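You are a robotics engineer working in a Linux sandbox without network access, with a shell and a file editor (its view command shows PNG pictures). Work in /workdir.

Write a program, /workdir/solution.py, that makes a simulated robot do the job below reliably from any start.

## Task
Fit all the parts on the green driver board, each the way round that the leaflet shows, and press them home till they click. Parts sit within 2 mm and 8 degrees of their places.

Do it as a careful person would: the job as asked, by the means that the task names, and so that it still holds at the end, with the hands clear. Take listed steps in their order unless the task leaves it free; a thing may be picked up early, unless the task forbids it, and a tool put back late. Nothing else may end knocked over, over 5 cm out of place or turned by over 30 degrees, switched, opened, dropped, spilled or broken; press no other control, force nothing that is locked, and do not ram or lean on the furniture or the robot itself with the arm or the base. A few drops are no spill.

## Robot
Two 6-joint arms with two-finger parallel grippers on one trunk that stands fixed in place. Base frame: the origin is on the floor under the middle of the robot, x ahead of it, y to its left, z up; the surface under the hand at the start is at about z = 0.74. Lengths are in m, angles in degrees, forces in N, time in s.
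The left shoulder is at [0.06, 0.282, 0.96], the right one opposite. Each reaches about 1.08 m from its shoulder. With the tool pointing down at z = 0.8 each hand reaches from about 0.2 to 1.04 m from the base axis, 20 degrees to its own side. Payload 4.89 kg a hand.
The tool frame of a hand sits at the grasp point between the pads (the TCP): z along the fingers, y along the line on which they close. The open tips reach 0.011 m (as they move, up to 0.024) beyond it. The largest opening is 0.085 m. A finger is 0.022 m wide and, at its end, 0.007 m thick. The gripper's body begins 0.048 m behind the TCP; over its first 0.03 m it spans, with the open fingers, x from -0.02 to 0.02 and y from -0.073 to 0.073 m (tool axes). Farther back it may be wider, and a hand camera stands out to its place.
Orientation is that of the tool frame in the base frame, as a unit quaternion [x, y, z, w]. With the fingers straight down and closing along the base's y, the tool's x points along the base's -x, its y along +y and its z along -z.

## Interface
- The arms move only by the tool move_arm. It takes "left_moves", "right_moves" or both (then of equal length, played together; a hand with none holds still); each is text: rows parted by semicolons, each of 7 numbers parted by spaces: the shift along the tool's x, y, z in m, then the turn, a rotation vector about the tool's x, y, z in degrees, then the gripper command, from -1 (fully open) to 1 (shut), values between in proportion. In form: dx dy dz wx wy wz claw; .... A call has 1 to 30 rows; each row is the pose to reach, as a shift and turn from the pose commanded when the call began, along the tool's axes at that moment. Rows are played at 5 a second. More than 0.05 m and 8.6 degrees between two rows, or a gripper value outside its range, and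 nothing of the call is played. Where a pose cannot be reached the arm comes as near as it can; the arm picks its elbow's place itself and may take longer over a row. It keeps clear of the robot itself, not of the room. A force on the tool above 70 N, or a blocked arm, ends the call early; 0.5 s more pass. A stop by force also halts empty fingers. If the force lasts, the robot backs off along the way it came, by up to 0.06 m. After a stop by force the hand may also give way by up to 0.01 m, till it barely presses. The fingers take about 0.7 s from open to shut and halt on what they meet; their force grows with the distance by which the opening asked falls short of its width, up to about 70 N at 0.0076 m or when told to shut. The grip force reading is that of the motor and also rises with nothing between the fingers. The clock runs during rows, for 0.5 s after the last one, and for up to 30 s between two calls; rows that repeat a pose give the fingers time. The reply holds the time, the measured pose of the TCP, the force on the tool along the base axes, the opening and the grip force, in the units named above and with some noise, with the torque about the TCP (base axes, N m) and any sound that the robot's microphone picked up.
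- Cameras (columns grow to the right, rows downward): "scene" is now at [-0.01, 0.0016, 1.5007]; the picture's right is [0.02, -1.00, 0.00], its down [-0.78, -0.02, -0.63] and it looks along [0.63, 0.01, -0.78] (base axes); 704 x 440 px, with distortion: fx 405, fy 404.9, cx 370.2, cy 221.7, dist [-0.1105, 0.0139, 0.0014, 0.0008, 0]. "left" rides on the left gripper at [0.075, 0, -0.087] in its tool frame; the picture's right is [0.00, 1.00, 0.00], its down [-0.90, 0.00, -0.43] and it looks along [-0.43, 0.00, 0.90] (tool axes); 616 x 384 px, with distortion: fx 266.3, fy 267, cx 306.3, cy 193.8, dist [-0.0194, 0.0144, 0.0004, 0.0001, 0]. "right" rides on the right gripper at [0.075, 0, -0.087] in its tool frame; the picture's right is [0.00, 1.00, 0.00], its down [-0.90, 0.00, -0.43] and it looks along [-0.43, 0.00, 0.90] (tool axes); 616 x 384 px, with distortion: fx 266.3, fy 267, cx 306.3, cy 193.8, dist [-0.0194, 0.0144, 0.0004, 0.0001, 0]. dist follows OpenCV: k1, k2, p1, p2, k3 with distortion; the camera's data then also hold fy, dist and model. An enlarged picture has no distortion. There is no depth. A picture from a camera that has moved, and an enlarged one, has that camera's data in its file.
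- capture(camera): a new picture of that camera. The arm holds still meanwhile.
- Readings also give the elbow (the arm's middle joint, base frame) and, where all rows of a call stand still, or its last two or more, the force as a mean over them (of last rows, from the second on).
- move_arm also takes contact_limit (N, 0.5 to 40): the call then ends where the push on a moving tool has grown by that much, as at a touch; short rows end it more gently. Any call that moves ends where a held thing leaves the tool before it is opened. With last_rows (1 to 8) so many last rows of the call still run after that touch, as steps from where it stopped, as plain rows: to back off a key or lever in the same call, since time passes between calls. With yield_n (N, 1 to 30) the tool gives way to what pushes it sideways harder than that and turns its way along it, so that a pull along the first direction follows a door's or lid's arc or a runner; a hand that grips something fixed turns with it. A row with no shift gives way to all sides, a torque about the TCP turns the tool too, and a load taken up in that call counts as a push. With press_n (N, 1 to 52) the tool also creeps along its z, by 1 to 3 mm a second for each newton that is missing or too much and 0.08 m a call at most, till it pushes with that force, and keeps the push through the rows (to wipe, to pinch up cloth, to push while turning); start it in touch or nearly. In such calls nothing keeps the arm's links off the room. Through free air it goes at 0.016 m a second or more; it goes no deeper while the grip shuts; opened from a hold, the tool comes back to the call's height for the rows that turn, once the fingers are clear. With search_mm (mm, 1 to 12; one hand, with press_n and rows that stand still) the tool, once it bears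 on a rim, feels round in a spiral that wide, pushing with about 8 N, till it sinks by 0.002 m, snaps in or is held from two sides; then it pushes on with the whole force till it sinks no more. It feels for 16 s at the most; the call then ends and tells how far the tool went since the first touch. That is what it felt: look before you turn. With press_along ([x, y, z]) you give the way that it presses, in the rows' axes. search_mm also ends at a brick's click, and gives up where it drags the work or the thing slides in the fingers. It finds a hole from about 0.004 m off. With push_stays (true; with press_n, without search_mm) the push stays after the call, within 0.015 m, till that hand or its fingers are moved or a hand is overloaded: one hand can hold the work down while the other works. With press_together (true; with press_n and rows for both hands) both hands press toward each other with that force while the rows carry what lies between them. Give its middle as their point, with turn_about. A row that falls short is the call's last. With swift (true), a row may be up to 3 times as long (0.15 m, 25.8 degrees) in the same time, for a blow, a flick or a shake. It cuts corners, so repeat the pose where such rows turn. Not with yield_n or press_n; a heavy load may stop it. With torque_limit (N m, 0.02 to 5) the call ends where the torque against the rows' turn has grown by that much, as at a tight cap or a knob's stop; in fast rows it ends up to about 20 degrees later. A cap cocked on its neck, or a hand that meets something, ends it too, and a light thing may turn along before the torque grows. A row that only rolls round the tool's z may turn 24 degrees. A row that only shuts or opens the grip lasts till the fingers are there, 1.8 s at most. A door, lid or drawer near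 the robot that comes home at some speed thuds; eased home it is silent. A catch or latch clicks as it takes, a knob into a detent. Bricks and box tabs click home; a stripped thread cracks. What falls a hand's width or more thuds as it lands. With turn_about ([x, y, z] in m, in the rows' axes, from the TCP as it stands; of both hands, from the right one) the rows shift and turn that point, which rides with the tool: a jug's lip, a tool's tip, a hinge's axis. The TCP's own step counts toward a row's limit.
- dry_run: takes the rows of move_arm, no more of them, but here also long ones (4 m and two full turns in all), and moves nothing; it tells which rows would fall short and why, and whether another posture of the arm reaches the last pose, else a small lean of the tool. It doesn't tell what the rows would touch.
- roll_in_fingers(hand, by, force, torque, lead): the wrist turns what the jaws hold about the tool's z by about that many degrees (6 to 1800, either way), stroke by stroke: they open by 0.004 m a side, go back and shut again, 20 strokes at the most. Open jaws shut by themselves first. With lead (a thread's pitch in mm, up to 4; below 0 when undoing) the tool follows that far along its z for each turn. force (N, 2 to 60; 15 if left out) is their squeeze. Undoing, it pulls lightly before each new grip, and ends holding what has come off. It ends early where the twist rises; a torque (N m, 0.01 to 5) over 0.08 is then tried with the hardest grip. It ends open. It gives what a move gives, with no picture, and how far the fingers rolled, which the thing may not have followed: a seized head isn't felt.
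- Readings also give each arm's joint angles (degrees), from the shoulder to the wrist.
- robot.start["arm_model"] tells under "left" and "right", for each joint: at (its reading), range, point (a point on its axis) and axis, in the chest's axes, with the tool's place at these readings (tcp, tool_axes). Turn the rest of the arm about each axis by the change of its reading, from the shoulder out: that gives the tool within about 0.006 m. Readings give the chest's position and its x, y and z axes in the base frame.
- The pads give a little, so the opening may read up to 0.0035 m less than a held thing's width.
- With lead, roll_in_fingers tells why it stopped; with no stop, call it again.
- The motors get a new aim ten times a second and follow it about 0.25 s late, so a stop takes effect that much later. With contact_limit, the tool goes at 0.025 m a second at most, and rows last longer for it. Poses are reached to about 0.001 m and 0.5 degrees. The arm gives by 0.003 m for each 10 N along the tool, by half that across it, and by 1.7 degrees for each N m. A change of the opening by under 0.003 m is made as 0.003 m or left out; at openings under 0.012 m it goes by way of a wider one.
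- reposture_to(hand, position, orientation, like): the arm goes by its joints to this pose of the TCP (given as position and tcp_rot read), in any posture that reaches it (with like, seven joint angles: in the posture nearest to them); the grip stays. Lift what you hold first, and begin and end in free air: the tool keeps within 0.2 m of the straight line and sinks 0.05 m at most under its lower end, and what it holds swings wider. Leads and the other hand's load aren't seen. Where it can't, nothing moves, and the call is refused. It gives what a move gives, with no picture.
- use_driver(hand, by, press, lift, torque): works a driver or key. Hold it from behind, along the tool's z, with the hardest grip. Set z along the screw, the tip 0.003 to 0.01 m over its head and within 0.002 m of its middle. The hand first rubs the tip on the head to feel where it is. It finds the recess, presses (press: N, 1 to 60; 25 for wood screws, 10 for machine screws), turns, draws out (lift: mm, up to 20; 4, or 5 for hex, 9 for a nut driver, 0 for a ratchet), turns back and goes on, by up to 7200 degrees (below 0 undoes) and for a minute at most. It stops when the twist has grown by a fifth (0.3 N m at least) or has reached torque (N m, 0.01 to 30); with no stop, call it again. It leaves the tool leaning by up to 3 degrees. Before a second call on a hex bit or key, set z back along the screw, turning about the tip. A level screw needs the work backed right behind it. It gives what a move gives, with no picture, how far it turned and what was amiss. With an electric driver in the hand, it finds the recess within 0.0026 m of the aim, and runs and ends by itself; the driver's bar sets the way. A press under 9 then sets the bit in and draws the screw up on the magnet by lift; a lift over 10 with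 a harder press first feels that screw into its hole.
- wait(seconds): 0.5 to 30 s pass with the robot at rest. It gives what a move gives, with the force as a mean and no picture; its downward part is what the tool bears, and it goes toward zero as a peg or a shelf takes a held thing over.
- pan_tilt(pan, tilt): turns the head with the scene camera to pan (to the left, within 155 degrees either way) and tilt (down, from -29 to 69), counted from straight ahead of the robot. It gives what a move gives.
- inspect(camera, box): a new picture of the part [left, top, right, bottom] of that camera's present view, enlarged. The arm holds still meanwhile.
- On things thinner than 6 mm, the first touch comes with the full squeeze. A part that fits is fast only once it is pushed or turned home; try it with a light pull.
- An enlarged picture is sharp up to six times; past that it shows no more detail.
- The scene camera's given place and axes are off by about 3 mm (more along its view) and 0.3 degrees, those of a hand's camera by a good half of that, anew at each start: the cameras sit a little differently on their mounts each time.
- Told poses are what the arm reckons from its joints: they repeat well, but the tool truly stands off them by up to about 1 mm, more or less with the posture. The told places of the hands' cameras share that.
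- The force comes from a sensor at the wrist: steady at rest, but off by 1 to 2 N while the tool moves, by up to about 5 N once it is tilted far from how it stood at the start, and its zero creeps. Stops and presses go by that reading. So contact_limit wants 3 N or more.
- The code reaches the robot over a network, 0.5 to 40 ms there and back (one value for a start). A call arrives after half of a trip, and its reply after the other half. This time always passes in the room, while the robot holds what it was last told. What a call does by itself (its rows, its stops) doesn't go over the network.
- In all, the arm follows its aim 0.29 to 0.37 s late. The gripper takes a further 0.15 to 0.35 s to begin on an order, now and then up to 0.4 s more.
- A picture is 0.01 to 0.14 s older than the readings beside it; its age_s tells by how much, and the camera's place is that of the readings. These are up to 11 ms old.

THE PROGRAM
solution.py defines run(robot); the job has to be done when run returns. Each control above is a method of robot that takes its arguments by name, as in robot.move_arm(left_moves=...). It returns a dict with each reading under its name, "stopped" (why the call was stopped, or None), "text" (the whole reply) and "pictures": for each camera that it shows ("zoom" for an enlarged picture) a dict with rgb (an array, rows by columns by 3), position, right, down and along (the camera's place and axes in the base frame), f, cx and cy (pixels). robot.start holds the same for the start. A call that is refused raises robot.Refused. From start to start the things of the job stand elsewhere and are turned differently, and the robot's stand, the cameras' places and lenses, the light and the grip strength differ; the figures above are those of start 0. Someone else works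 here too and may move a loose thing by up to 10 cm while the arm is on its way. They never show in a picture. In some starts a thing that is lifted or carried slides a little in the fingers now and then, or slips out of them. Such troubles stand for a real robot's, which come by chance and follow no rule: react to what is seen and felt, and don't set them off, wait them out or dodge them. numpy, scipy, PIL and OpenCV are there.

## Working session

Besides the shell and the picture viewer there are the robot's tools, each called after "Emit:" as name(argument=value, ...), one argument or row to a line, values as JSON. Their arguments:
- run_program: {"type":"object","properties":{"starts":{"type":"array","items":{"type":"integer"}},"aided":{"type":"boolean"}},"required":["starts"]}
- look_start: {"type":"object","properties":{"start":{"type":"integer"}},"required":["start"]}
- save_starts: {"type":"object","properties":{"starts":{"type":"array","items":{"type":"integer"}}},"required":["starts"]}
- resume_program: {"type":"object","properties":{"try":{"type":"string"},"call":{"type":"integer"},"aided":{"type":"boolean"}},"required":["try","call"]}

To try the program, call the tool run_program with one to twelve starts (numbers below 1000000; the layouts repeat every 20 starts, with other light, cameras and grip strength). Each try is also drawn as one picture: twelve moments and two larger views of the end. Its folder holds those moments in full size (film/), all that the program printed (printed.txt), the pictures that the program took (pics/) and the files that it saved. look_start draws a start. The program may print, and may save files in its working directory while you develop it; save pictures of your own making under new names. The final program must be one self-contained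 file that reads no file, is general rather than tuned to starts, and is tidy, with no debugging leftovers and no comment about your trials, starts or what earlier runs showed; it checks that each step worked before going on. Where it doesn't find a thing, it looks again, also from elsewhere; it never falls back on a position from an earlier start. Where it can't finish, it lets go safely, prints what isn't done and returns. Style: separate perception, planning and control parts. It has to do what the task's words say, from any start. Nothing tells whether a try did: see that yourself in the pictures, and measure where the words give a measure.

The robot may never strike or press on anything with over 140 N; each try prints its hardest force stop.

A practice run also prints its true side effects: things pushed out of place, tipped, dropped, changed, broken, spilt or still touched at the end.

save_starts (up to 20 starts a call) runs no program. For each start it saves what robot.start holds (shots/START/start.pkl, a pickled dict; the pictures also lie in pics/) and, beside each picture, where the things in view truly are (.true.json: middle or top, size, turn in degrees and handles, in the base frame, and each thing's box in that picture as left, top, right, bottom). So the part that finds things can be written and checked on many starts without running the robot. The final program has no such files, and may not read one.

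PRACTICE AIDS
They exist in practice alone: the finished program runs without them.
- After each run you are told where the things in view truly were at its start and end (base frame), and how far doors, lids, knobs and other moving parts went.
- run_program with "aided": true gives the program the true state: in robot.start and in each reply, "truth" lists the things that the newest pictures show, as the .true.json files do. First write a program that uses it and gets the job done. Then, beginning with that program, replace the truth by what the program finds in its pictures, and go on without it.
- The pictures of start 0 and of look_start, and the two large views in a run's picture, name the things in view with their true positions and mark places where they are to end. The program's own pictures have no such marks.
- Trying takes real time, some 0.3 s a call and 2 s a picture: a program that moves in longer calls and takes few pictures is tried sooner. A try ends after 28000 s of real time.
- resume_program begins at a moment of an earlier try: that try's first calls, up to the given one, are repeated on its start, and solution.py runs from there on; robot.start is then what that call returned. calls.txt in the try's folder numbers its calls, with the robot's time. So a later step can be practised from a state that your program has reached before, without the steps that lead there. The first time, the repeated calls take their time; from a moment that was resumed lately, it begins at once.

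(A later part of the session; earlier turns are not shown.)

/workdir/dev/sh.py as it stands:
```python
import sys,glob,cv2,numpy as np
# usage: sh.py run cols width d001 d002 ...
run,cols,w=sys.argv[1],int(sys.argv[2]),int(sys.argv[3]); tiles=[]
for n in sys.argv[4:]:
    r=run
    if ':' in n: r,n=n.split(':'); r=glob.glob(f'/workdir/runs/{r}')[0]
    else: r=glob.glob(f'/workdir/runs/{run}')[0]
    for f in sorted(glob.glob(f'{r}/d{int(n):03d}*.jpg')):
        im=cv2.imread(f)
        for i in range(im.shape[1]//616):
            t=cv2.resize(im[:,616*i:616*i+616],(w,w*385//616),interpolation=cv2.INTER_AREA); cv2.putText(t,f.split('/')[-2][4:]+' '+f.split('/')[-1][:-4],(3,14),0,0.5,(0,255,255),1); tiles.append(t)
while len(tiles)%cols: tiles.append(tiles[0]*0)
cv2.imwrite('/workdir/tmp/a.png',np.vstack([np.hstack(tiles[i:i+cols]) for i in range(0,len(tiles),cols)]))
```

Emit:
run_program(
  starts=[0,4,8,12],
)

```text
start 0: the program ran to its end; ended at 11349 s after 7189 calls; force stops 0; side effects: none; picture: runs/014_start0/film.png
truly, at the start (base frame, m): controller module middle [0.502, 0.258, 0.755], turned -17.0 degrees; red driver module middle [0.685, -0.128, 0.755], turned 110.0 degrees; red driver module middle [0.794, -0.024, 0.755], turned 119.0 degrees; red driver module middle [0.766, -0.179, 0.755], turned 72.0 degrees; display module middle [0.484, 0.167, 0.746], turned -105.0 degrees; blue relay middle [0.696, 0.218, 0.756], turned 76.0 degrees; blue relay middle [0.77, 0.28, 0.756], turned 128.0 degrees; yellow blade fuse middle [0.705, 0.36, 0.75], turned 103.0 degrees; green terminal plug middle [0.749, -0.125, 0.754], turned -36.0 degrees; green terminal plug middle [0.786, 0.034, 0.754], turned -151.0 degrees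; green terminal plug middle [0.816, -0.214, 0.754], turned -129.0 degrees; orange terminal plug middle [0.626, 0.207, 0.753], turned 66.0 degrees; black knob middle [0.527, -0.044, 0.755], turned -117.0 degrees; black knob middle [0.419, -0.05, 0.747], turned 174.0 degrees; teal t-shirt middle [0.655, 0.529, 0.779], its own corners (two of the hem, then the upper outer ends) [[0.65, 0.449, 0.746], [0.632, 0.524, 0.745], [0.753, 0.546, 0.745], [0.582, 0.468, 0.747]], the middle of its top edge [0.708, 0.621, 0.746], 17% lying open; white basket middle [0.665, 0.52, 0.78], turned 0.0 degrees
truly, at the end (base frame, m): controller module middle [0.621, 0.125, 0.783], turned -90.0 degrees; red driver module middle [0.67, 0.007, 0.783], turned -90.0 degrees; red driver module middle [0.671, 0.047, 0.781], turned -90.0 degrees; red driver module middle [0.671, -0.033, 0.781], turned -90.0 degrees; display module middle [0.621, 0.052, 0.783], turned -90.0 degrees; blue relay middle [0.641, 0.095, 0.78], turned 86.0 degrees; blue relay middle [0.664, 0.095, 0.786], turned 90.0 degrees; yellow blade fuse middle [0.671, 0.146, 0.784], turned 90.0 degrees; green terminal plug middle [0.444, 0.055, 0.765], turned -120.0 degrees; green terminal plug middle [0.446, -0.084, 0.746], turned -120.0 degrees; green terminal plug middle [0.446, 0.058, 0.748], turned -36.0 degrees; orange terminal plug middle [0.715, 0.141, 0.785], turned -90.0 degrees; black knob middle [0.621, 0.003, 0.784], turned -114.0 degrees; black knob middle [0.621, -0.035, 0.784], turned 172.0 degrees; teal t-shirt middle [0.655, 0.529, 0.779], its own corners (two of the hem, then the upper outer ends) [[0.65, 0.449, 0.746], [0.632, 0.524, 0.745], [0.753, 0.546, 0.745], [0.582, 0.468, 0.747]], the middle of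 its top edge [0.708, 0.621, 0.746], 17% lying open; folded teal t-shirt middle [0.666, -0.387, 0.771], turned -89.0 degrees
Not done: controller (CONTROLLER), driver (SHOULDER), display (DISPLAY), relay (RELAYS, far), relay (RELAYS, near), fuse (FUSE), green plug (SHOULDER), green plug (ELBOW), orange plug (6 V IN).

start 4: the program ran to its end; ended at 10417 s after 6544 calls; force stops 6, the hardest at 115 N; side effects: none; picture: runs/014_start4/film.png
truly, at the start (base frame, m): controller module middle [0.576, 0.179, 0.746], turned -76.0 degrees; red driver module middle [0.873, -0.064, 0.755], turned 15.0 degrees; red driver module middle [0.895, -0.12, 0.755], turned 25.0 degrees; red driver module middle [0.749, -0.287, 0.755], turned -114.0 degrees; display module middle [0.543, 0.12, 0.746], turned -15.0 degrees; blue relay middle [0.809, 0.152, 0.756], turned 136.0 degrees; blue relay middle [0.828, 0.233, 0.756], turned -118.0 degrees; yellow blade fuse middle [0.714, 0.27, 0.75], turned -80.0 degrees; green terminal plug middle [0.863, -0.199, 0.754], turned -171.0 degrees; green terminal plug middle [0.779, -0.22, 0.754], turned -45.0 degrees; orange terminal plug middle [0.867, 0.058, 0.753], turned -83.0 degrees; black knob middle [0.654, 0.022, 0.755], turned -71.0 degrees; black knob middle [0.648, -0.264, 0.755], turned 6.0 degrees; teal t-shirt middle [0.755, 0.479, 0.779], its own corners (two of the hem, then the upper outer ends) [[0.75, 0.398, 0.746], [0.732, 0.474, 0.745], [0.853, 0.495, 0.745], [0.682, 0.418, 0.747]], the middle of its top edge [0.808, 0.571, 0.746], 17% lying open; white basket middle [0.765, 0.47, 0.78], turned 0.0 degrees; green driver board middle [0.76, 0.005, 0.767], turned -90.0 degrees
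truly, at the end (base frame, m): controller module middle [0.564, 0.014, 0.776], turned -115.0 degrees; red driver module middle [0.578, -0.077, 0.779], turned -115.0 degrees; red driver module middle [0.547, -0.151, 0.782], turned -115.0 degrees; red driver module middle [0.752, -0.286, 0.755], turned -114.0 degrees; display module middle [0.723, 0.003, 0.754], turned -92.0 degrees; blue relay middle [0.401, 0.014, 0.749], turned 141.0 degrees; blue relay middle [0.813, 0.047, 0.76], turned -89.0 degrees; yellow blade fuse middle [0.782, 0.093, 0.75], turned -89.0 degrees; green terminal plug middle [0.817, -0.001, 0.758], turned -90.0 degrees; green terminal plug middle [0.6, -0.131, 0.777], turned -115.0 degrees; orange terminal plug middle [0.817, 0.093, 0.758], turned -89.0 degrees; black knob middle [0.498, -0.13, 0.777], turned -56.0 degrees; black knob middle [0.513, -0.096, 0.778], turned -13.0 degrees
Not done: controller (CONTROLLER), driver (SHOULDER), driver (ELBOW), display (DISPLAY), relay (RELAYS, far), relay (RELAYS, near), fuse (FUSE), green plug (BASE), orange plug (6 V IN).

start 8: the program ran to its end; ended at 11847 s after 7505 calls; force stops 0; side effects: none; picture: runs/014_start8/film.png
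truly, at the start (base frame, m): controller module middle [0.564, 0.233, 0.755], turned -115.0 degrees; red driver module middle [0.695, -0.055, 0.759], turned -90.0 degrees; red driver module middle [0.857, -0.161, 0.755], turned 118.0 degrees; display module middle [0.595, 0.397, 0.754], turned -15.0 degrees; blue relay middle [0.801, 0.278, 0.756], turned 59.0 degrees; blue relay middle [0.801, 0.391, 0.756], turned 172.0 degrees; yellow blade fuse middle [0.786, 0.334, 0.75], turned -48.0 degrees; green terminal plug middle [0.812, -0.106, 0.754], turned 96.0 degrees; green terminal plug middle [0.82, 0.084, 0.754], turned 79.0 degrees; green terminal plug middle [0.726, -0.137, 0.754], turned 161.0 degrees; orange terminal plug middle [0.834, 0.288, 0.753], turned -16.0 degrees; black knob middle [0.602, 0.032, 0.755], turned 42.0 degrees; black knob middle [0.609, -0.111, 0.755], turned -166.0 degrees; folded teal t-shirt middle [0.715, -0.337, 0.771], turned -89.0 degrees; folded teal t-shirt middle [0.718, -0.333, 0.75], turned -91.0 degrees; green driver board middle [0.71, 0.105, 0.767], turned -90.0 degrees
truly, at the end (base frame, m): controller module middle [0.67, 0.186, 0.783], turned -89.0 degrees; red driver module middle [0.723, 0.023, 0.779], turned -89.0 degrees; red driver module middle [0.839, 0.163, 0.755], turned 161.0 degrees; red driver module middle [0.859, -0.162, 0.755], turned 118.0 degrees; display module middle [0.671, 0.114, 0.783], turned -89.0 degrees; blue relay middle [0.737, 0.142, 0.78], turned 45.0 degrees; blue relay middle [0.802, 0.39, 0.756], turned 172.0 degrees; yellow blade fuse middle [0.72, 0.209, 0.784], turned 91.0 degrees; green terminal plug middle [0.555, 0.08, 0.758], turned -88.0 degrees; green terminal plug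 middle [0.821, 0.083, 0.754], turned 79.0 degrees; green terminal plug middle [0.499, 0.1, 0.748], turned -60.0 degrees; orange terminal plug middle [0.763, 0.204, 0.779], turned -89.0 degrees; black knob middle [0.672, 0.064, 0.784], turned 51.0 degrees; black knob middle [0.672, 0.026, 0.784], turned -168.0 degrees
Not done: controller (CONTROLLER), driver (BASE), driver (SHOULDER), driver (ELBOW), display (DISPLAY), relay (RELAYS, far), relay (RELAYS, near), fuse (FUSE), green plug (SHOULDER).

start 12: the program ran to its end; ended at 12300 s after 7934 calls; force stops 1, the hardest at 70 N; side effects: none; picture: runs/014_start12/film.png
truly, at the start (base frame, m): controller module middle [0.485, 0.246, 0.755], turned -71.0 degrees; red driver module middle [0.633, -0.052, 0.755], turned 4.0 degrees; red driver module middle [0.59, -0.07, 0.755], turned -7.0 degrees; red driver module middle [0.595, -0.159, 0.759], turned -90.0 degrees; display module middle [0.456, 0.324, 0.753], turned -67.0 degrees; blue relay middle [0.627, 0.275, 0.756], turned -94.0 degrees; blue relay middle [0.692, 0.382, 0.756], turned -153.0 degrees; yellow blade fuse middle [0.546, 0.422, 0.747], turned 94.0 degrees; green terminal plug middle [0.735, -0.078, 0.754], turned -88.0 degrees; green terminal plug middle [0.738, -0.114, 0.754], turned 127.0 degrees; green terminal plug middle [0.576, -0.117, 0.754], turned 55.0 degrees; orange terminal plug middle [0.739, 0.32, 0.753], turned -35.0 degrees; black knob middle [0.407, 0.132, 0.748], turned -83.0 degrees; black knob middle [0.484, -0.181, 0.755], turned -25.0 degrees; folded teal t-shirt middle [0.615, -0.337, 0.771], turned -89.0 degrees; folded teal t-shirt middle [0.618, -0.333, 0.75], turned -91.0 degrees
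truly, at the end (base frame, m): controller module middle [0.573, 0.172, 0.783], turned -90.0 degrees; red driver module middle [0.636, -0.054, 0.755], turned 4.0 degrees; red driver module middle [0.627, 0.077, 0.778], turned -90.0 degrees; red driver module middle [0.597, -0.16, 0.759], turned -90.0 degrees; display module middle [0.574, 0.1, 0.782], turned -90.0 degrees; blue relay middle [0.664, 0.143, 0.782], turned -90.0 degrees; blue relay middle [0.64, 0.143, 0.781], turned -90.0 degrees; yellow blade fuse middle [0.546, 0.425, 0.742], turned 92.0 degrees; green terminal plug middle [0.668, 0.012, 0.784], turned -90.0 degrees; green terminal plug middle [0.741, -0.115, 0.754], turned 127.0 degrees; green terminal plug middle [0.403, 0.11, 0.75], turned 138.0 degrees; orange terminal plug middle [0.667, 0.189, 0.779], turned -90.0 degrees; black knob middle [0.407, 0.132, 0.748], turned -83.0 degrees; black knob middle [0.574, 0.051, 0.784], turned -23.0 degrees; teal t-shirt middle [0.605, 0.579, 0.779], its own corners (two of the hem, then the upper outer ends) [[0.6, 0.498, 0.746], [0.582, 0.574, 0.745], [0.703, 0.595, 0.745], [0.532, 0.518, 0.747]], the middle of its top edge [0.658, 0.671, 0.746], 17% lying open; folded teal t-shirt middle [0.615, -0.337, 0.771], turned -89.0 degrees
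Not done: controller (CONTROLLER), driver (BASE), driver (SHOULDER), display (DISPLAY), relay (RELAYS, near), fuse (FUSE), green plug (BASE), green plug (SHOULDER), green plug (ELBOW), knob (TRIM).
```

```bash
cd /workdir; for s in 0 4 8 12; do echo "-- $s"; grep -h calibrate runs/014_start$s/log.txt | cut -c1-110; grep -h -B6 PROBE runs/014_start$s/log.txt | grep -E "PROBE" | sed 's/, /,/g; s/\],\[/ | /g' | cut -c1-200; done
```

```text
-- 0
  34.0 calibrate [-0.01, -0.35, 1.01] [-0.05, -0.19, -0.19] off [0.36, -0.1] board [660.32, 54.65, 739.7] d004
  60.5 calibrate [0.14, 1.2, -0.02] [0.01, 0.03, -0.01] off [0.22, 0.04] board [660.14, 55.59, 739.9] d006
 106.9   PROBE [[0.1,-0.4,6.9 | -0.2,-0.5,7.2 | 0.8,0.7,7.6 | 0.2,-0.2,6.4 | -0.1,0.4,7.6 | -1.2,-0.6,7.4 | 0.9,-0.6,7.1 | -0.3,-0.1,6.7 | -0.1,0.3,6.6]] toolx [0.0,1.0]
 755.9   PROBE [[0.1,0.3,6.4 | -0.1,-0.0,7.0 | 0.1,-0.0,6.0 | -0.4,-0.3,7.3 | -0.4,0.7,6.6 | 0.5,-0.6,6.1 | -0.2,-0.2,6.7 | -0.3,-0.9,6.9 | 1.0,1.2,5.9]] toolx [-1.0,0.0]
1344.3   PROBE [[0.2,0.0,5.7 | 0.0,-0.2,5.7 | 0.2,-0.3,5.8 | 0.7,-0.9,6.4 | 0.6,0.3,6.7 | 0.5,0.0,5.6 | -0.9,0.7,5.5 | 0.1,-1.2,5.9 | 0.2,-0.8,5.6]] toolx [-1.0,-0.0]
1966.5   PROBE [[0.3,-0.3,7.5 | 0.0,-0.4,6.1 | -0.4,0.0,6.1 | 0.3,-1.0,6.3 | 0.2,0.4,6.8 | 0.8,0.0,6.2 | 0.0,-0.2,6.1 | -0.1,-1.0,7.3 | 0.0,1.1,6.9]] toolx [-1.0,-0.0]
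2345.5   PROBE [[-0.1,-0.5,7.4 | -0.8,0.5,7.2 | 0.1,-0.5,6.9 | -0.4,-0.5,6.5 | -0.5,-0.7,7.6 | 0.4,-0.1,5.9 | 0.3,-0.2,7.1 | -0.8,-0.4,7.3 | 0.2,-0.2,6.1]] toolx [-1.0,-0.0]
2995.8   PROBE [[0.5,-0.1,6.0 | -0.1,0.0,6.4 | 0.4,0.1,5.9 | 0.2,-0.4,6.9 | -0.4,0.7,6.7 | 0.9,0.0,6.1 | 0.4,0.0,6.3 | 0.1,-1.1,7.0 | -0.3,0.9,6.9]] toolx [1.0,0.0]
3593.0   PROBE [[0.2,0.2,6.6 | 0.0,0.1,6.8 | 0.3,-0.1,6.5 | 0.1,-0.8,7.8 | 0.0,0.5,6.4 | 0.2,0.0,6.9 | 0.5,0.1,6.6 | -0.3,-0.9,6.8 | 1.1,0.9,6.9]] toolx [1.0,0.0]
4259.6   PROBE [[0.2,0.2,5.4 | -0.6,-0.6,5.6 | 0.7,0.4,6.5 | 0.0,-0.2,5.7 | 0.2,0.0,5.7 | -0.8,-0.5,6.5 | 0.9,0.0,6.4 | -0.1,0.1,5.6 | 0.1,0.3,5.6]] toolx [-1.0,-0.0]
4462.5   PROBE [[0.4,-0.1,6.3 | 0.4,-0.2,5.3 | 0.3,-0.3,5.4 | -0.3,0.4,5.3 | -0.5,-0.3,7.0 | 0.1,0.0,5.6 | 0.4,0.0,7.4 | -0.3,0.0,5.2 | -0.4,0.5,5.0]] toolx [-1.0,-0.0]
5159.4   PROBE [[-0.3,-0.4,5.5 | -0.4,0.6,6.4 | 0.5,-0.5,5.7 | -0.0,0.6,5.8 | -0.1,-0.3,6.7 | -0.9,-0.0,7.0 | 0.8,0.1,6.1 | 0.2,0.1,5.5 | -0.3,-0.3,6.0]] toolx [-1.0,0.0]
5661.1   PROBE [[0.5,0.2,6.6 | 0.2,0.2,5.4 | 0.8,0.0,6.3 | 0.5,-0.3,5.6 | 0.6,0.6,5.5 | -0.5,0.4,6.3 | 0.3,-0.8,5.1 | -0.4,-0.8,5.4 | -0.4,-0.2,5.6]] toolx [-1.0,0.0]
9386.2   PROBE [[-0.3,0.1,7.3 | -0.3,0.1,7.4 | 0.6,-0.9,7.3 | -0.4,0.5,6.5 | -0.0,0.5,7.1 | 0.6,-0.3,6.4 | 1.0,0.7,6.2 | -0.1,0.0,6.9 | -0.4,0.2,6.6]] toolx [-0.6,0.0]
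-- 4
  35.2 calibrate [-0.25, -0.32, 0.09] [0.12, 0.14, 0.05] off [0.32, 0.0] board [760.43, 4.71, 739.7] d004
  60.9 calibrate [0.54, 0.19, -2.96] [0.07, -0.11, 0.01] off [0.39, 0.21] board [760.06, 4.96, 740.2] d006
 177.7   PROBE [[-0.2,-0.4,6.9 | -0.6,0.6,7.3 | 0.2,-0.7,7.3 | -0.1,-0.3,6.5 | -0.6,0.0,7.0 | -1.3,-0.5,8.0 | 2.2,0.5,6.0 | -0.1,0.1,6.4 | -0.1,-0.7,6.7]] toolx [0.0,-1.0]
 771.2   PROBE [[-0.6,-0.0,5.8 | 0.1,0.3,5.8 | 0.6,0.4,5.5 | 0.6,-0.5,5.7 | -0.3,0.6,7.2 | -0.2,0.1,5.9 | 0.1,0.2,5.8 | -0.0,-0.9,6.9 | 0.2,-0.5,6.0]] toolx [-1.0,-0.0]
1148.0   PROBE [[0.5,0.1,6.1 | 0.2,0.2,6.1 | 0.2,-0.0,6.2 | 0.3,-0.8,6.0 | -0.3,0.5,6.3 | 0.7,-0.5,5.8 | 0.2,-0.2,6.3 | 0.2,-0.9,7.1 | 0.3,1.1,6.5]] toolx [-1.0,0.0]
1834.0   PROBE [[0.3,0.8,6.2 | -0.1,0.7,6.2 | 0.2,0.7,6.1 | -0.0,-0.1,6.3 | -0.4,1.0,7.2 | 0.7,-0.1,6.6 | 0.1,1.0,6.6 | -0.1,-0.7,6.9 | -0.1,1.7,7.5]] toolx [-1.0,-0.0]
2572.4   PROBE [[-0.2,-0.7,7.7 | -0.7,-0.3,7.6 | 0.4,0.7,7.2 | -0.6,-0.2,7.2 | -0.4,0.2,7.0 | -0.5,-0.5,6.6 | -0.4,0.2,6.7 | 0.7,-0.6,7.0 | -0.0,-0.4,6.5]] toolx [-1.0,-0.0]
3281.3   PROBE [[0.1,-0.5,6.7 | -0.3,-0.2,6.4 | 0.3,-0.5,6.8 | -0.2,-0.9,6.9 | 0.3,0.1,7.0 | 0.0,-0.5,6.9 | 0.1,-0.2,6.8 | -0.5,-1.2,6.8 | 0.9,0.7,6.7]] toolx [0.0,-1.0]
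3708.0   PROBE [[-0.3,-0.1,6.3 | 0.2,0.4,6.8 | -0.4,0.1,6.5 | -0.7,-0.6,7.2 | 0.3,0.8,7.2 | 0.3,-0.2,6.1 | -0.4,0.0,6.6 | 0.4,-1.0,7.4 | -0.0,-0.3,6.2]] toolx [-1.0,-0.0]
4223.3   PROBE [[-0.7,-0.3,8.1 | -0.1,0.5,7.6 | 0.5,-0.3,6.6 | 0.1,0.1,7.1 | 0.1,0.1,6.7 | -0.8,-0.5,7.4 | 1.5,-0.5,8.1 | -0.8,0.1,6.9 | -0.0,-0.7,6.6]] toolx [-0.8,-0.0]
4876.0   PROBE [[0.8,-0.3,5.9 | 0.1,-0.1,4.9 | 0.8,-0.2,6.4 | 0.4,-0.8,4.9 | 0.3,-0.2,4.9 | -0.9,0.4,6.0 | 1.2,0.1,6.3 | 0.4,-0.2,5.0 | 0.3,-0.0,5.1]] toolx [-1.0,-0.0]
5499.7   PROBE [[-0.4,0.7,5.0 | -1.0,0.4,6.2 | 0.2,0.2,5.1 | -0.4,-0.3,5.0 | -0.3,-0.2,5.4 | -0.6,0.6,5.3 | 1.2,0.1,6.3 | 0.1,-0.1,5.0 | 0.3,0.2,5.3]] toolx [-1.0,-0.0]
5692.7   PROBE [[-0.4,-0.2,4.8 | -0.9,0.1,6.3 | 0.4,0.0,5.1 | -0.5,0.1,5.1 | 0.3,0.2,6.0 | -0.3,-0.3,6.4 | 0.0,-0.1,6.1 | 0.2,0.3,5.5 | 0.0,-0.6,5.1]] toolx [1.0,0.0]
5825.9   PROBE [[0.5,0.2,5.2 | -0.3,0.0,5.0 | 1.3,0.1,7.3 | 0.5,-0.4,5.2 | 0.4,1.0,5.9 | -0.8,0.0,5.2 | 0.8,0.1,5.6 | -0.2,-0.9,7.2 | -0.1,1.4,6.6]] toolx [-1.0,-0.0]
-- 8
  35.3 calibrate [-1.26, -0.96, 1.3] [-0.04, -0.01, -0.08] off [0.42, -0.09] board [710.27, 104.36, 739.7] d00
  60.8 calibrate [-0.78, 1.69, -6.51] [0.11, 0.14, 0.02] off [0.53, 0.18] board [710.15, 104.98, 740.0] d006
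 116.5   PROBE [[-0.0,0.1,6.2 | -0.7,0.2,6.1 | 0.6,-0.6,6.8 | 0.2,-0.0,7.7 | 0.1,-0.1,7.1 | 0.4,-0.0,6.2 | 0.4,-0.5,5.9 | -0.4,0.6,7.3 | -0.4,-0.3,6.1]] toolx [0.0,1.0]
 796.6   PROBE [[0.0,-0.0,6.0 | 0.4,-0.1,5.8 | -0.1,-0.0,5.4 | 0.2,-0.4,7.4 | 0.1,0.3,7.9 | 0.3,0.1,6.0 | -0.1,-0.0,5.4 | -0.1,-1.1,7.1 | -0.2,-0.7,5.8]] toolx [-1.0,-0.0]
1337.1   PROBE [[-0.1,0.5,5.5 | 0.0,-0.0,7.2 | 0.4,0.2,6.1 | -0.3,-0.5,6.8 | -0.1,0.5,5.7 | 0.0,0.1,6.0 | 0.5,0.1,5.5 | 0.5,0.4,6.2 | -0.1,-0.7,6.0]] toolx [-1.0,-0.0]
1892.1   PROBE [[-0.7,-0.2,7.9 | -0.3,-0.4,7.4 | 1.0,-0.1,8.5 | -0.8,-0.6,8.2 | 0.4,0.5,7.1 | -1.0,-0.2,7.0 | 0.5,-0.1,6.4 | -0.1,-0.1,8.8 | -0.3,1.1,6.4]] toolx [-1.0,-0.0]
2439.2   PROBE [[-0.3,-0.5,8.0 | -0.8,0.5,7.5 | -0.0,-0.4,6.9 | -0.4,-0.5,7.6 | -0.0,-0.4,7.0 | -0.9,-0.4,6.5 | 1.4,-0.6,7.1 | 0.2,0.2,6.5 | 0.4,-0.2,7.1]] toolx [-1.0,-0.0]
3079.5   PROBE [[0.5,0.1,7.3 | 0.1,-0.4,6.9 | 0.5,-0.0,6.4 | 0.2,-0.6,6.9 | -0.5,0.0,7.1 | -0.3,0.1,6.7 | 0.3,-0.4,6.5 | -0.3,-1.1,7.0 | -0.0,0.9,7.0]] toolx [-1.0,-0.0]
3691.9   PROBE [[0.5,0.2,5.5 | 0.3,0.2,5.5 | -0.4,0.0,6.4 | 0.2,-0.6,6.3 | -1.0,0.3,6.2 | -0.3,0.1,6.0 | 0.0,-0.1,5.9 | 0.2,-0.3,6.5 | 0.0,-0.6,5.5]] toolx [1.0,0.0]
4358.2   PROBE [[-0.0,0.1,6.6 | -0.6,-0.4,7.1 | 0.1,-0.2,6.9 | -0.4,0.1,7.2 | -0.0,0.1,7.3 | -0.9,0.1,7.6 | 0.9,0.3,7.4 | -0.3,-0.5,7.1 | 0.2,-0.1,6.9]] toolx [-0.9,-0.0]
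4988.9   PROBE [[-0.3,-0.1,5.2 | -0.8,0.6,5.9 | 0.4,1.0,6.5 | -0.1,-0.4,6.1 | -0.3,-0.0,5.4 | -1.1,0.4,6.5 | 2.5,-0.9,5.5 | 0.3,0.1,4.9 | 0.1,-0.2,5.7]] toolx [-1.0,-0.0]
5462.7   PROBE [[-0.7,0.7,5.3 | -0.9,0.9,5.6 | -0.0,-0.0,5.5 | -0.6,0.3,5.6 | -0.6,0.9,6.6 | -1.0,-0.0,6.0 | 1.1,-0.0,6.6 | -0.3,0.5,6.1 | -0.2,0.8,6.1]] toolx [1.0,0.0]
5914.3   PROBE [[-0.9,0.4,7.1 | -0.7,-0.2,7.3 | 0.4,-0.4,6.1 | -0.2,0.3,6.0 | -0.1,-0.0,6.1 | -0.6,-0.1,7.1 | 0.4,0.5,6.8 | -0.4,-0.3,7.3 | 0.0,0.6,7.3]] toolx [-1.0,-0.0]
6335.0   PROBE [[0.5,0.1,5.1 | 0.1,-0.2,5.5 | 1.1,-0.2,7.1 | 0.6,-0.6,4.7 | 0.9,0.5,5.0 | -0.3,-0.1,6.3 | 0.3,-0.7,5.4 | 0.8,-1.4,6.7 | 0.6,0.7,6.6]] toolx [-1.0,-0.0]
-- 12
  34.0 calibrate [0.31, -0.24, 1.42] [0.14, -0.01, -0.01] off [0.54, 0.1] board [609.86, 104.8, 739.4] d004
  59.7 calibrate [1.02, 1.44, -0.08] [0.07, 0.02, 0.07] off [0.49, 0.25] board [610.08, 105.29, 739.6] d006
 105.9   PROBE [[0.0,-0.1,7.1 | -0.4,0.1,7.8 | 0.5,-0.2,7.0 | 0.2,-0.7,6.9 | -0.2,0.5,6.8 | -1.0,-0.0,7.7 | 1.1,0.7,7.5 | 0.1,0.4,6.2 | 0.0,-0.3,6.8]] toolx [0.0,-1.0]
 788.1   PROBE [[-0.0,0.1,5.7 | 0.1,-0.0,6.1 | 0.1,0.2,6.1 | -0.3,-0.5,6.4 | -0.1,0.5,6.5 | -0.3,-0.1,6.8 | -0.2,-0.6,6.0 | 1.0,-1.0,7.3 | 0.2,-0.2,7.6]] toolx [1.0,-0.0]
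1389.9   PROBE [[-0.1,-0.7,5.2 | 0.5,-0.2,5.0 | -0.6,-0.3,5.5 | -0.0,-1.0,5.3 | -0.0,0.4,5.9 | 0.1,-0.1,5.2 | -0.2,0.0,5.6 | 0.7,-0.8,6.3 | 0.3,1.0,6.0]] toolx [1.0,0.0]
2068.4   PROBE [[0.4,-0.0,5.8 | 0.0,0.2,5.8 | 0.6,-0.0,5.5 | 0.3,-0.4,5.5 | -0.3,0.7,5.6 | 0.8,0.2,5.6 | 0.3,0.1,6.3 | 0.0,-1.1,6.9 | 0.4,1.1,6.9]] toolx [1.0,0.0]
2767.7   PROBE [[-0.9,0.3,7.6 | 0.9,-0.6,6.0 | 1.0,0.1,7.7 | 0.6,0.2,6.2 | 0.4,0.3,6.9 | -0.5,-0.5,7.6 | 1.7,-0.6,7.4 | 0.4,0.1,6.3 | 0.6,0.2,6.1]] toolx [-1.0,-0.0]
3341.6   PROBE [[0.5,0.0,5.9 | 0.5,0.0,6.0 | -0.2,-0.2,6.2 | 0.0,-0.2,6.9 | 0.2,0.8,6.5 | 0.2,0.7,6.0 | -0.7,0.0,6.0 | -0.9,-0.8,6.6 | -0.2,1.2,6.2]] toolx [-1.0,-0.0]
3679.4   PROBE [[0.8,-0.1,6.9 | 0.6,0.1,6.0 | 0.2,0.0,7.0 | -0.5,-0.4,6.9 | 0.1,0.6,6.7 | 0.4,0.2,6.3 | 0.7,0.1,6.7 | 0.1,-1.2,6.9 | 0.4,1.4,6.8]] toolx [-1.0,-0.0]
4374.9   PROBE [[0.2,0.5,6.0 | -0.0,-0.5,6.1 | 1.0,1.0,6.1 | 0.3,-0.0,5.4 | 0.2,-0.2,6.2 | -0.7,-0.5,6.0 | 0.9,0.2,5.5 | -0.5,0.2,6.5 | -0.4,0.9,5.0]] toolx [-1.0,-0.0]
4783.8   PROBE [[-0.4,0.2,5.9 | -0.6,0.0,7.3 | 0.6,-0.2,6.3 | -0.2,0.1,5.9 | -0.2,-0.4,5.9 | -1.2,0.4,7.2 | 1.0,-0.1,7.2 | -0.3,0.1,6.0 | -0.4,-0.1,6.9]] toolx [-0.0,1.0]
5381.2   PROBE [[-0.4,-0.3,6.1 | -0.5,0.2,6.8 | 0.1,-0.3,6.8 | -0.5,0.2,6.0 | -0.3,0.1,6.8 | -1.0,-0.3,7.3 | 0.1,0.3,8.1 | 0.4,0.3,7.0 | 0.3,0.1,6.0]] toolx [-1.0,-0.0]
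6001.7   PROBE [[0.7,-0.3,4.8 | 0.5,0.1,6.4 | 0.2,0.1,4.9 | -0.3,-0.6,6.2 | 0.0,0.7,4.7 | -1.0,0.2,6.4 | 0.9,-0.2,5.1 | -0.4,-1.0,5.2 | -0.1,1.4,6.6]] toolx [-1.0,-0.0]
```

```bash
cd /workdir; python dev/lg.py 14_0 60 420 | cut -c1-700 | grep -v PROBEX | head -40
```

```text
60 calibrate [0.14,1.2,-0.02] [0.01,0.03,-0.01] off [0.22,0.04] board [660.14,55.59,739.9] d006
60 table left 739.9
66 rec controller q 0.79 at [-202.7,-158.6,15.2] off [1.5,1.8,-2] up [-0.01,0,1] d007 3.2
66 PLAN controller CONTROLLER (left,seat,w,18,,0,0,cam,0,up,[0,0,1],to,[618,122,772],c0.34) 0.5 |cf ([0.16,-0.08,0],[0,0,0.1]),0.83) d008 |lower [0.58,0,0] [-0.3,0.3,-0.4] |op 0 18.0 |ih ([0.01,0,0],[0,0,0]) 0.61 d009 |board ([-0.25,-0.47,0],[0,0,0]) 0.89 d010 |PROBE [[0.1,-0.4,6.9],[-0.2,-0.5,7.2],[0.8,0.7,7.6],[0.2,-0.2,6.4],[-0.1,0.4,7.6],[-1.2,-0.6,7.4],[0.9,-0.6,7.1],[-0.3,-0.1,6.7],[-0.1,0.3,6.6]] toolx [0,1] |ih ([-0.01,0,0],[0,0,0]) 0.6 d011 |board ([-0.48,0.07,0],[0,0,0.1]) 0.89 d012 |lower [-0.44,-0.97,5.8] [-0.2,0.1,-1.2] touch |op 24.0 23.6 |lower [0.39,0.16,7.6] [-0.7,0.6,1] touch
128 things 13 O-151,-35 D112,-242 R189,26 B-160,34 B-111,-176 G182,87 D102,-137 Y-303,45 B-220,111 R237,105 R85,134 G269,150 G24,123 d013
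132 strays [(-71,-41,45)] d014
137 rec controller q 0.8 at [-68.9,-42,41.2] off [-0.5,-2.6,5.2] up [0.29,0.01,0.96] d015 1.7 |press_home False
137 PLAN controller CONTROLLER (left,seat,w,18,,17,0,cam,-0.3,up,[0,0,1],to,[618,121,772],c0.25) 0.1 |cf ([-0.22,-0.35,0],[0,0,-0.1]),0.81) d016 |lower [-0.14,-0.63,-0.55] [-0.7,0.1,-0.3] |op 0 18.0 |ih ([0.16,0,-0.72],[0,0.2,0]) 0.62 d017 |board ([-0.32,0.24,0],[0,0,0.1]) 0.86 d018 |lower [0.27,-1.03,5.52] [-0.2,-0.2,-1.1] touch |op 24.0 23.6 |lower [-0.39,-0.08,7.5] [-0.6,-0.6,0.3] touch
169 things 13 O-151,-35 D112,-242 R189,26 B-160,34 B-112,-177 G182,87 D103,-137 Y-303,46 B-220,110 R237,105 R85,134 G269,150 G24,123 d019
174 strays [(-71,-41,45)] d020
179 rec controller q 0.79 at [-69,-41.9,41.4] off [-0.5,-2.2,5.4] up [0.29,0.01,0.96] d021 1.7 |press_home False
179 PLAN controller CONTROLLER (left,seat,w,18,,17,0,cam,-0.3,up,[0,0,1],to,[618,121,772],c0.25) 0.1 |cf ([0.08,-0.56,0],[0,0,-0.1]),0.79) d022 |lower [-0.41,-0.46,-0.17] [-0.5,-0.5,-0.4] |op 0 18.0 |ih ([-0.03,0,0],[0,0,0]) 0.56 d023 |board ([0.02,-0.38,0],[0,0,0]) 0.77 d024 |lower [-0.06,-0.47,5.6] [-0.4,0,-0.4] touch |op 24.0 23.6 |lower [-0.12,-0.2,7.9] [-0.6,0,0.6] touch
211 things 13 O-151,-36 R189,26 D107,-242 B-161,33 B-111,-176 G182,87 D102,-137 Y-304,44 R236,105 B-221,109 R85,134 G270,150 G24,123 d025
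215 strays [(-72,-42,45)] d026
220 rec controller q 0.79 at [-69.7,-41.9,41.6] off [-0.2,-2.6,5.6] up [0.29,0.01,0.96] d027 1.6 |press_home False
220 PLAN controller CONTROLLER (left,seat,w,18,,17,0,cam,0.3,up,[0,0,1],to,[618,121,772],c0.17) 0.1 |cf ([-0.23,0.21,0],[0,0,0]),0.78) d028 |lower [0.09,0.14,0.28] [-0.7,0.2,-0.7] |op 0 18.0 |ih ([-0.15,0,0],[0,0,0]) 0.57 d029 |board ([0.03,0.53,0],[0,0,0]) 0.74 d030 |lower [0.24,-0.14,5.19] [-0.1,-0.9,-0.6] touch |op 24.0 23.6 |lower [0.25,-0.52,7.8] [-0.5,-0.3,0.1] touch
258 things 13 O-151,-36 D112,-242 R189,25 B-160,34 B-111,-177 G182,87 D103,-137 Y-303,45 B-220,110 R236,105 R85,134 G269,150 G24,123 d031
263 strays [(-72,-41,46)] d032
268 rec controller q 0.79 at [-69.1,-41.8,41.3] off [-0.6,-2.5,5.3] up [0.26,0,0.97] d033 1.8 |press_home False
268 PLAN controller CONTROLLER (left,seat,w,18,,15,0,cam,-0.3,up,[0,0,1],to,[618,122,772],c0.16) 0.1 |cf ([-0.05,-0.51,0],[0,0,0]),0.79) d034 |lower [-0.49,-0.18,-0.18] [-0.4,0.2,-0.5] |op 0 18.0 |ih ([0.14,0,0],[0,0,0]) 0.58 d035 |board ([-0.04,-0.55,0],[0,0,0.1]) 0.85 d036 |lower [-0.05,0.25,5.52] [0.1,0,-1.3] touch |op 24.0 23.6 |lower [0.39,-0.38,7.6] [0.3,-0.4,0.2] touch
299 things 13 O-150,-36 D112,-243 R189,26 B-160,34 B-111,-177 G182,87 D103,-137 Y-303,45 B-220,110 R235,105 R84,135 G268,150 G23,123 d037
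304 strays [(-71,-42,50)] d038
309 rec controller q 0.78 at [-69.1,-41.9,42.3] off [-0.3,-2.3,6.3] up [0.06,0.01,1] d039 1.8 |press_home False |lower [-0.41,-0.07,7.7] [0.2,0.1,0.7] touch
328 things 13 O-151,-35 R189,26 D107,-242 B-160,34 B-112,-176 G182,86 D103,-137 Y-303,46 B-220,110 R236,105 R85,134 G269,150 G24,123 d040
333 strays [(-72,-41,50)] d041
338 rec controller q 0.77 at [-69,-41.8,42.1] off [-0.4,-2.7,6.1] up [0.06,0,1] d042 2.0 |press_home False
338 PLAN controller CONTROLLER (left,seat,w,18,,4,0,cam,-0.1,up,[0,0,1],to,[618,121,772],c0.11) 0.1 |cf ([-0.1,-0.18,0],[0,0,0.1]),0.8) d043 |lower [-0.77,-0.37,0.73] [-0.3,0,-0.3] |op 0 18.0 |ih ([0.02,0,0],[0,0,0]) 0.58 d044 |board ([-0.01,0.13,0],[0,0,0]) 0.88 d045 |lower [-0.14,0.68,5.19] [0.4,-1,-0.9] touch |op 24.0 23.6 |lower [-0.4,-0.1,7.5] [-0.4,0.4,0.9] touch
369 things 13 O-151,-35 D111,-242 R189,26 B-160,34 B-111,-177 G182,87 D102,-138 Y-303,45 R236,105 B-220,111 R85,134 G269,150 G24,123 d046
374 strays [(-72,-42,50)] d047
379 rec controller q 0.76 at [-69,-42,42.2] off [-0.3,-2.6,6.2] up [0.03,0.01,1] d048 1.8 |press_home False
379 PLAN controller CONTROLLER (left,seat,w,18,,2,0,cam,0,up,[0,0,1],to,[618,121,772],c0.11) 0.1 |cf ([-0.18,-0.22,0],[0,0,0]),0.83) d049 |lower [-0.32,-0.26,-0.05] [0.2,0.2,-0.3] |op 0 18.0 |ih ([-0.01,0,0],[0,0,0]) 0.59 d050 |board ([-0.02,0.03,0],[0,0,0]) 0.9 d051 |lower [-0.23,0.14,5.76] [0,0.3,0.1] touch |op 24.0 23.6 |lower [0.21,-0.53,8.1] [-0.3,0.5,0.5] touch
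411 things 13 O-150,-36 D112,-242 R189,26 B-160,34 B-111,-177 G182,87 D102,-138 Y-303,45 B-220,111 R236,105 R84,135 G269,150 G24,123 d052
415 strays [(-72,-41,46)] d053
```

```bash
cd /workdir; python dev/sh.py 014_start0 2 800 15 39
```

```text
(no output)
```

View /workdir/tmp/a.png

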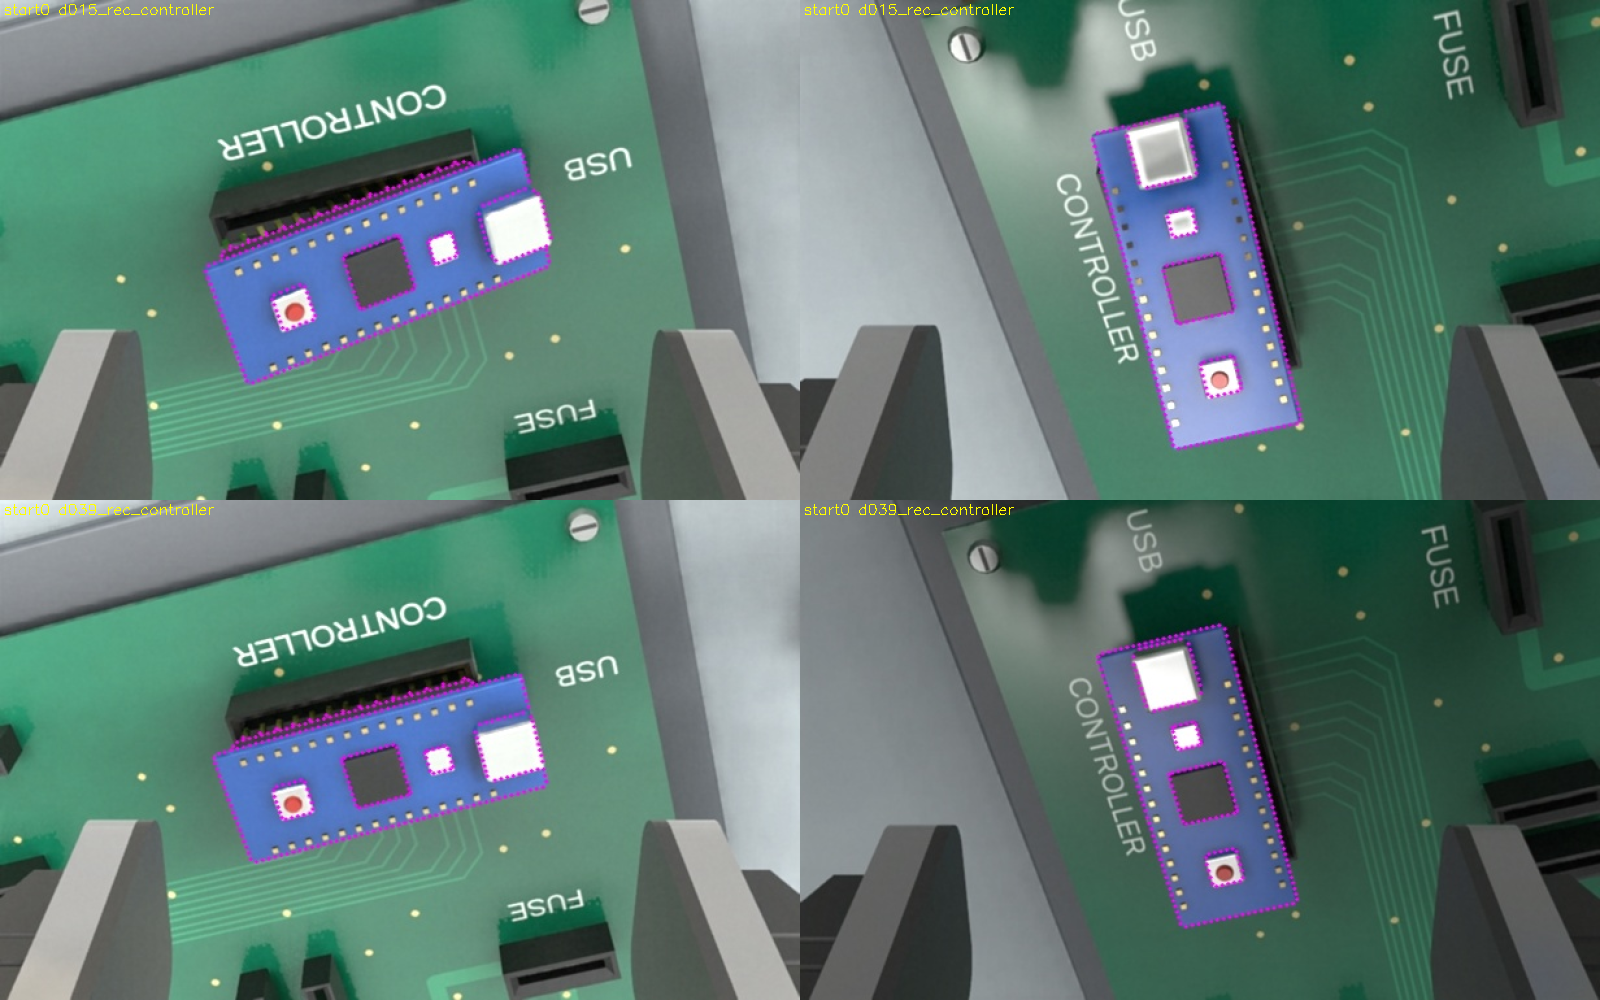

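```bash
cd /workdir; grep -n -E "STOP|  board \(\[-?[0-9]{2}|  board \(\[[-0-9.]+, -?[3-9]" runs/014_start4/log.txt | cut -c1-170 | head -20; grep -E "  board " runs/014_start4/log.txt | awk '{print $1,$(NF-1)}' | tr '\n' ';' | cut -c1-1500
```

```text
2356:8671.3   STOP left stopped in row 2 (left hand): the force on the tool passed its limit at 86 N (the readings are from after the stop); the commanded pose is now the
2358:8674.1   STOP left stopped in row 2 (left hand): the force on the tool passed its limit at 92 N (the readings are from after the stop); the commanded pose is now the
2361:8679.0   STOP left stopped in row 4 (left hand): the force on the tool passed its limit at 73 N (the readings are from after the stop); the commanded pose is now the
2442:9059.2   STOP left stopped in row 2 (left hand): the force on the tool passed its limit at 114 N (the readings are from after the stop); the commanded pose is now th
2444:9061.9   STOP left stopped in row 2 (left hand): the force on the tool passed its limit at 115 N (the readings are from after the stop); the commanded pose is now th
2446:9065.3   STOP left stopped in row 2 (left hand): the force on the tool passed its limit at 110 N (the readings are from after the stop); the commanded pose is now th
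2468:9152.1   board ([0.13, 3.18, -0.0], [0.0, 0.0, 0.0]) 0.01 d108
150.8 0.63;177.7 0.66;247.8 0.8;290.3 0.84;333.2 0.87;375.6 0.84;418.1 0.81;459.0 0.78;501.1 0.82;543.1 0.83;585.4 0.82;627.4 0.86;742.9 0.79;771.2 0.8;871.8 0.81;926.7 0.81;983.9 0.81;1041.2 0.8;1120.1 0.67;1148.0 0.63;1240.4 0.66;1297.3 0.65;1351.5 0.66;1408.7 0.64;1465.4 0.66;1522.2 0.67;1572.2 0.66;1634.2 0.65;1690.8 0.64;1741.4 0.75;1806.2 0.78;1834.0 0.73;1914.8 0.62;1978.1 0.7;2025.4 0.64;2078.2 0.6;2156.8 0.73;2203.4 0.72;2260.3 0.71;2307.9 0.72;2364.3 0.73;2419.2 0.73;2474.4 0.72;2545.1 0.73;2572.4 0.71;2643.3 0.72;2685.2 0.74;2727.2 0.73;2767.9 0.7;2808.7 0.76;2849.9 0.74;2891.9 0.73;2933.4 0.74;2973.7 0.72;3014.5 0.69;3055.4 0.77;3096.5 0.71;3253.9 0.8;3281.3 0.81;3325.3 0.75;3396.1 0.86;3460.0 0.86;3503.3 0.75;3565.3 0.86;3609.4 0.73;3680.5 0.48;3708.0 0.49;3775.3 0.5;3815.3 0.5;3861.2 0.57;3907.2 0.48;3950.9 0.53;4016.5 0.49;4060.1 0.53;4124.4 0.5;4196.6 0.46;4223.3 0.37;4264.1 0.72;4303.4 0.72;4362.1 0.69;4408.0 0.72;4447.3 0.71;4486.4 0.73;4526.4 0.67;4565.5 0.73;4605.4 0.7;4649.1 0.49;4703.7 0.73;4748.9 0.69;4847.4 0.71;4876.0 0.71;4925.1 0.69;4972.4 0.73;5018.0 0.67;5063.8 0.74;5112.4 0.71;5202.5 0.63;5258.6 0.71;5329.9 0.71;5377.1 0.7;5421.7 0.74;5470.8 0.71;5499.7 0.71;5556.3 0.67;5663.6 0.7;5692.7 0.68;5745.1 0.71;5797.5 0.72;5825.9 0.67;5905.5 0.74;5952.2 0.74;5991.8 0.69;6031.4 0.72;6071.2 0.78;6112.7 0.75;6152.9 0.75;6192.3 0.77;6243.6 0.74;6290.1 0.73;6341.3 0.73;6400.8 0.66;6442.0 0.6;6496.6 0.64;6568.2 0.73;6610.7 0.72;6652.7 0.74;6694.7 0.71;6737.2 
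```

```bash
cd /workdir; python dev/lg.py 14_4 8620 8720 | cut -c1-900; python dev/lg.py 14_4 9020 9200 | cut -c1-800; grep STOP runs/014_start12/log.txt | grep 70 | cut -c1-100
```

```text
 |lower [-0.46,-0.45,13.76] [-1.5,0.7,-1.6] touch
8626 rec display q 0.35 at [-63.3,-40.3,35.9] off [0.2,-3.2,1.6] up [-0.84,0.11,-0.54] d102 5.7
8626 PLAN display DISPLAY (left,table,w,28.1,LOOSE,25,25,cam,0.4,up,[-0.84,0.11,-0.54],to,[550,4,759],c3.38) 0.6 |cf None d102
8645 things 4 B-69,-213 R288,-7 B-230,73 G205,105 d102
8650 strays [(-72,-41,50),(2,-41,41),(13,-53,9)] d102
8655 rec display q 0.32 at [-63.3,-40,36.2] off [1.3,-8.3,0.2] up [-0.83,0.12,-0.55] d103 5.5
8655 PLAN display DISPLAY (left,table,w,28.2,LOOSE,0,0,cam,0,up,[-0.83,0.12,-0.55],to,[550,4,759],c2.61) 0.6 |cf ([0.02,0.05,0],[0,0,0.5]),0.35) d103 |lower [-0.49,0.25,0.65] [-0.7,0.6,-1.2] |op 0 25.2 |STOP left the force on the tool passed its limit at 86 N (the readings are from after the stop); the commanded pose is now the measured one |travel failed left [541,1,785] ([1.25,2.66,18.74],[0.8,-1.4,0.7]) [29.2,33.7,0,99.8,134.3,91.5,-88.3] |STOP left the force on the tool passed its limit at 92 N (the readings are from after the stop); the commanded pose is now the measured one |travel failed left [541,1,785] ([1.25,2.46,18.75],[0.6,-1.7,1.1]) [29.2,33.7,0,99.9,134.7,91.4,-87.7] |travel failed left [541,1,785] ([1.87,-0.2,16.69],[0.8,-1.1,0.2]) [29.9,34.3,0,99.5,135.1,92.6,-86.4] |STOP left the force on the tool passed its limit at 73 N (the readings are from after the stop); the comma
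8692 things 10 D133,-266 D93,-251 D117,-203 R288,-8 B-69,-207 B-230,72 B47,-231 R69,-184 G204,104 D-15,-86 d103
8697 strays [] d103 |PUT DOWN
8702 rec relay q 0.51 at [-72.9,-205.6,12.4] off [6.4,3.3,3.4] up [0.05,-0.06,1] d103 11.4

9024 things 10 D132,-262 O-129,-43 R153,-214 Y-123,-216 D102,-245 D121,-198 R288,-9 B-87,-181 G205,103 D-17,-86 d106
9029 strays [(-38,43,29),(3,-34,27)] d106
9034 rec relay q 0.12 at [-3.6,-37.8,35.8] off [-3.5,6.7,-0.2] up [-0.28,0.03,-0.96] d106 3.0
9042 rec relay q 0.69 at [-89.4,-184.3,8.3] off [1.7,2.6,-0.7] up [1,0,0] d107 3.2
9042 PLAN relay RELAYS,far (left,table,w,19,,40,50,cam,-0.6,up,[0,0,1],to,[545,5,740],c2.16) 0.4 |cf ([0.7,0.83,0],[0,0,0.5]),0.74) d107 |lower [0.14,0.01,0.34] [-0.8,0.9,-0.3] touch |op 0 18.7 |STOP left the force on the tool passed its limit at 114 N (the readings are from after the stop); the commanded pose is now the measured one |travel failed left [554,20,781] ([2.03,-0.4,20.1],[-2.6,0.2,-0.1]) [9.4,39.9,0,99.4,115.7,41.8,58.1] |STOP left the force on the tool passed its limit at 115 N (the readings are from after the stop); the commanded pose is now the measured one |travel failed left [554,20,781] ([1.43,0.4,19.9],[-2.1,0.2,-0.2]) [9.4,39.8,0,99.4,115.5,42.4,58.2] |STOP left the force on the tool passed its limit at 110 N (the readings are from after the stop); the commanded pose i
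9078 things 9 D132,-262 O-129,-42 R154,-214 Y-124,-216 D102,-245 D121,-199 R291,-8 G205,103 G5,-87 d107
9084 strays [(-38,43,29),(4,-34,27)] d107
9089 rec relay q 0.17 at [-1.3,-41.4,21.1] off [-7.7,5.1,-14.9] up [-0.65,-0.21,-0.73] d107 3.3 |PUT DOWN
9089 == FIT relay RELAYS,far False call 5758
9103 things 7 D132,-262 O-129,-42 Y-123,-217 D101,-245 R288,-9 G206,103 D-16,-85 d107
9109 strays [(-38,43,28),(4,-34,27)] d107
9114 rec relay q 0.89 at [-39.9,48.3,20.5] off [5.1,2.2,-15.5] up [0,0,1] d107 0.8
9114 PLAN relay RELAYS,near None 0.3
9114 == FIT relay RELAYS,near False call 5774
9126 things 8 D132,-262 O-129,-43 D102,-245 Y-124,-217 D121,-198 R288,-8 G205,104 D-17,-87 d107
9131 strays [] d107
9137 rec fuse q 0.88 at [-121.9,-222.8,2.4] off [-1.2,-2.3,-6.6] up [-0.01,1,0.06] d108 0.7
9137 PLAN fuse FUSE (left,seat,w,18.5,,57,30,cam,0.8,up,[0,0,1],to,[773,93,772],c3.35) 0.0 |cf ([-0.2,0.2,0],[0,0,-0.1]),0.91) d108 |lower [0.15,0.18,1.62] [-2.1,1.3,-2.6] touch |op 0 18.7 |ih ([0.04,0,0],[0,0,0]) 0.8 d108 |board ([0.13,3.18,0],[0,0,0]) 0.01 d108 |lower [0.71,0.81,0.53] [-0.8,0.5,-0.3] |op 24.7 24.4 |lower [0.53,-0.91,-0.15] [-0.8,0.9,-1.2]
9172 things 8 D131,-262 O-129,-42 R153,-213 D102,-245 D121,-198 R288,-9 G206,103 G4,-87 d108
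9177 strays [(-78,12,21)] d108
9181 rec fuse q 0.92 at [-86.2,17.3,10.5] off [5.2,8.1,-25.5] up [0,-1,0.04] d108 0.7 |press_home False
9181 PLAN fuse FUSE None 0.1
9181 == FIT fuse FUSE False call 5818
9193 things 8 D132,-262 O-130,-42 R154,-213 D102,-245 D121,-198 R288,-9 G205,103 G4,-86 d108
9198 strays [] d108
7354.4   STOP left stopped in row 3 (left hand): the force on the tool passed its limit at 70 N (the
```

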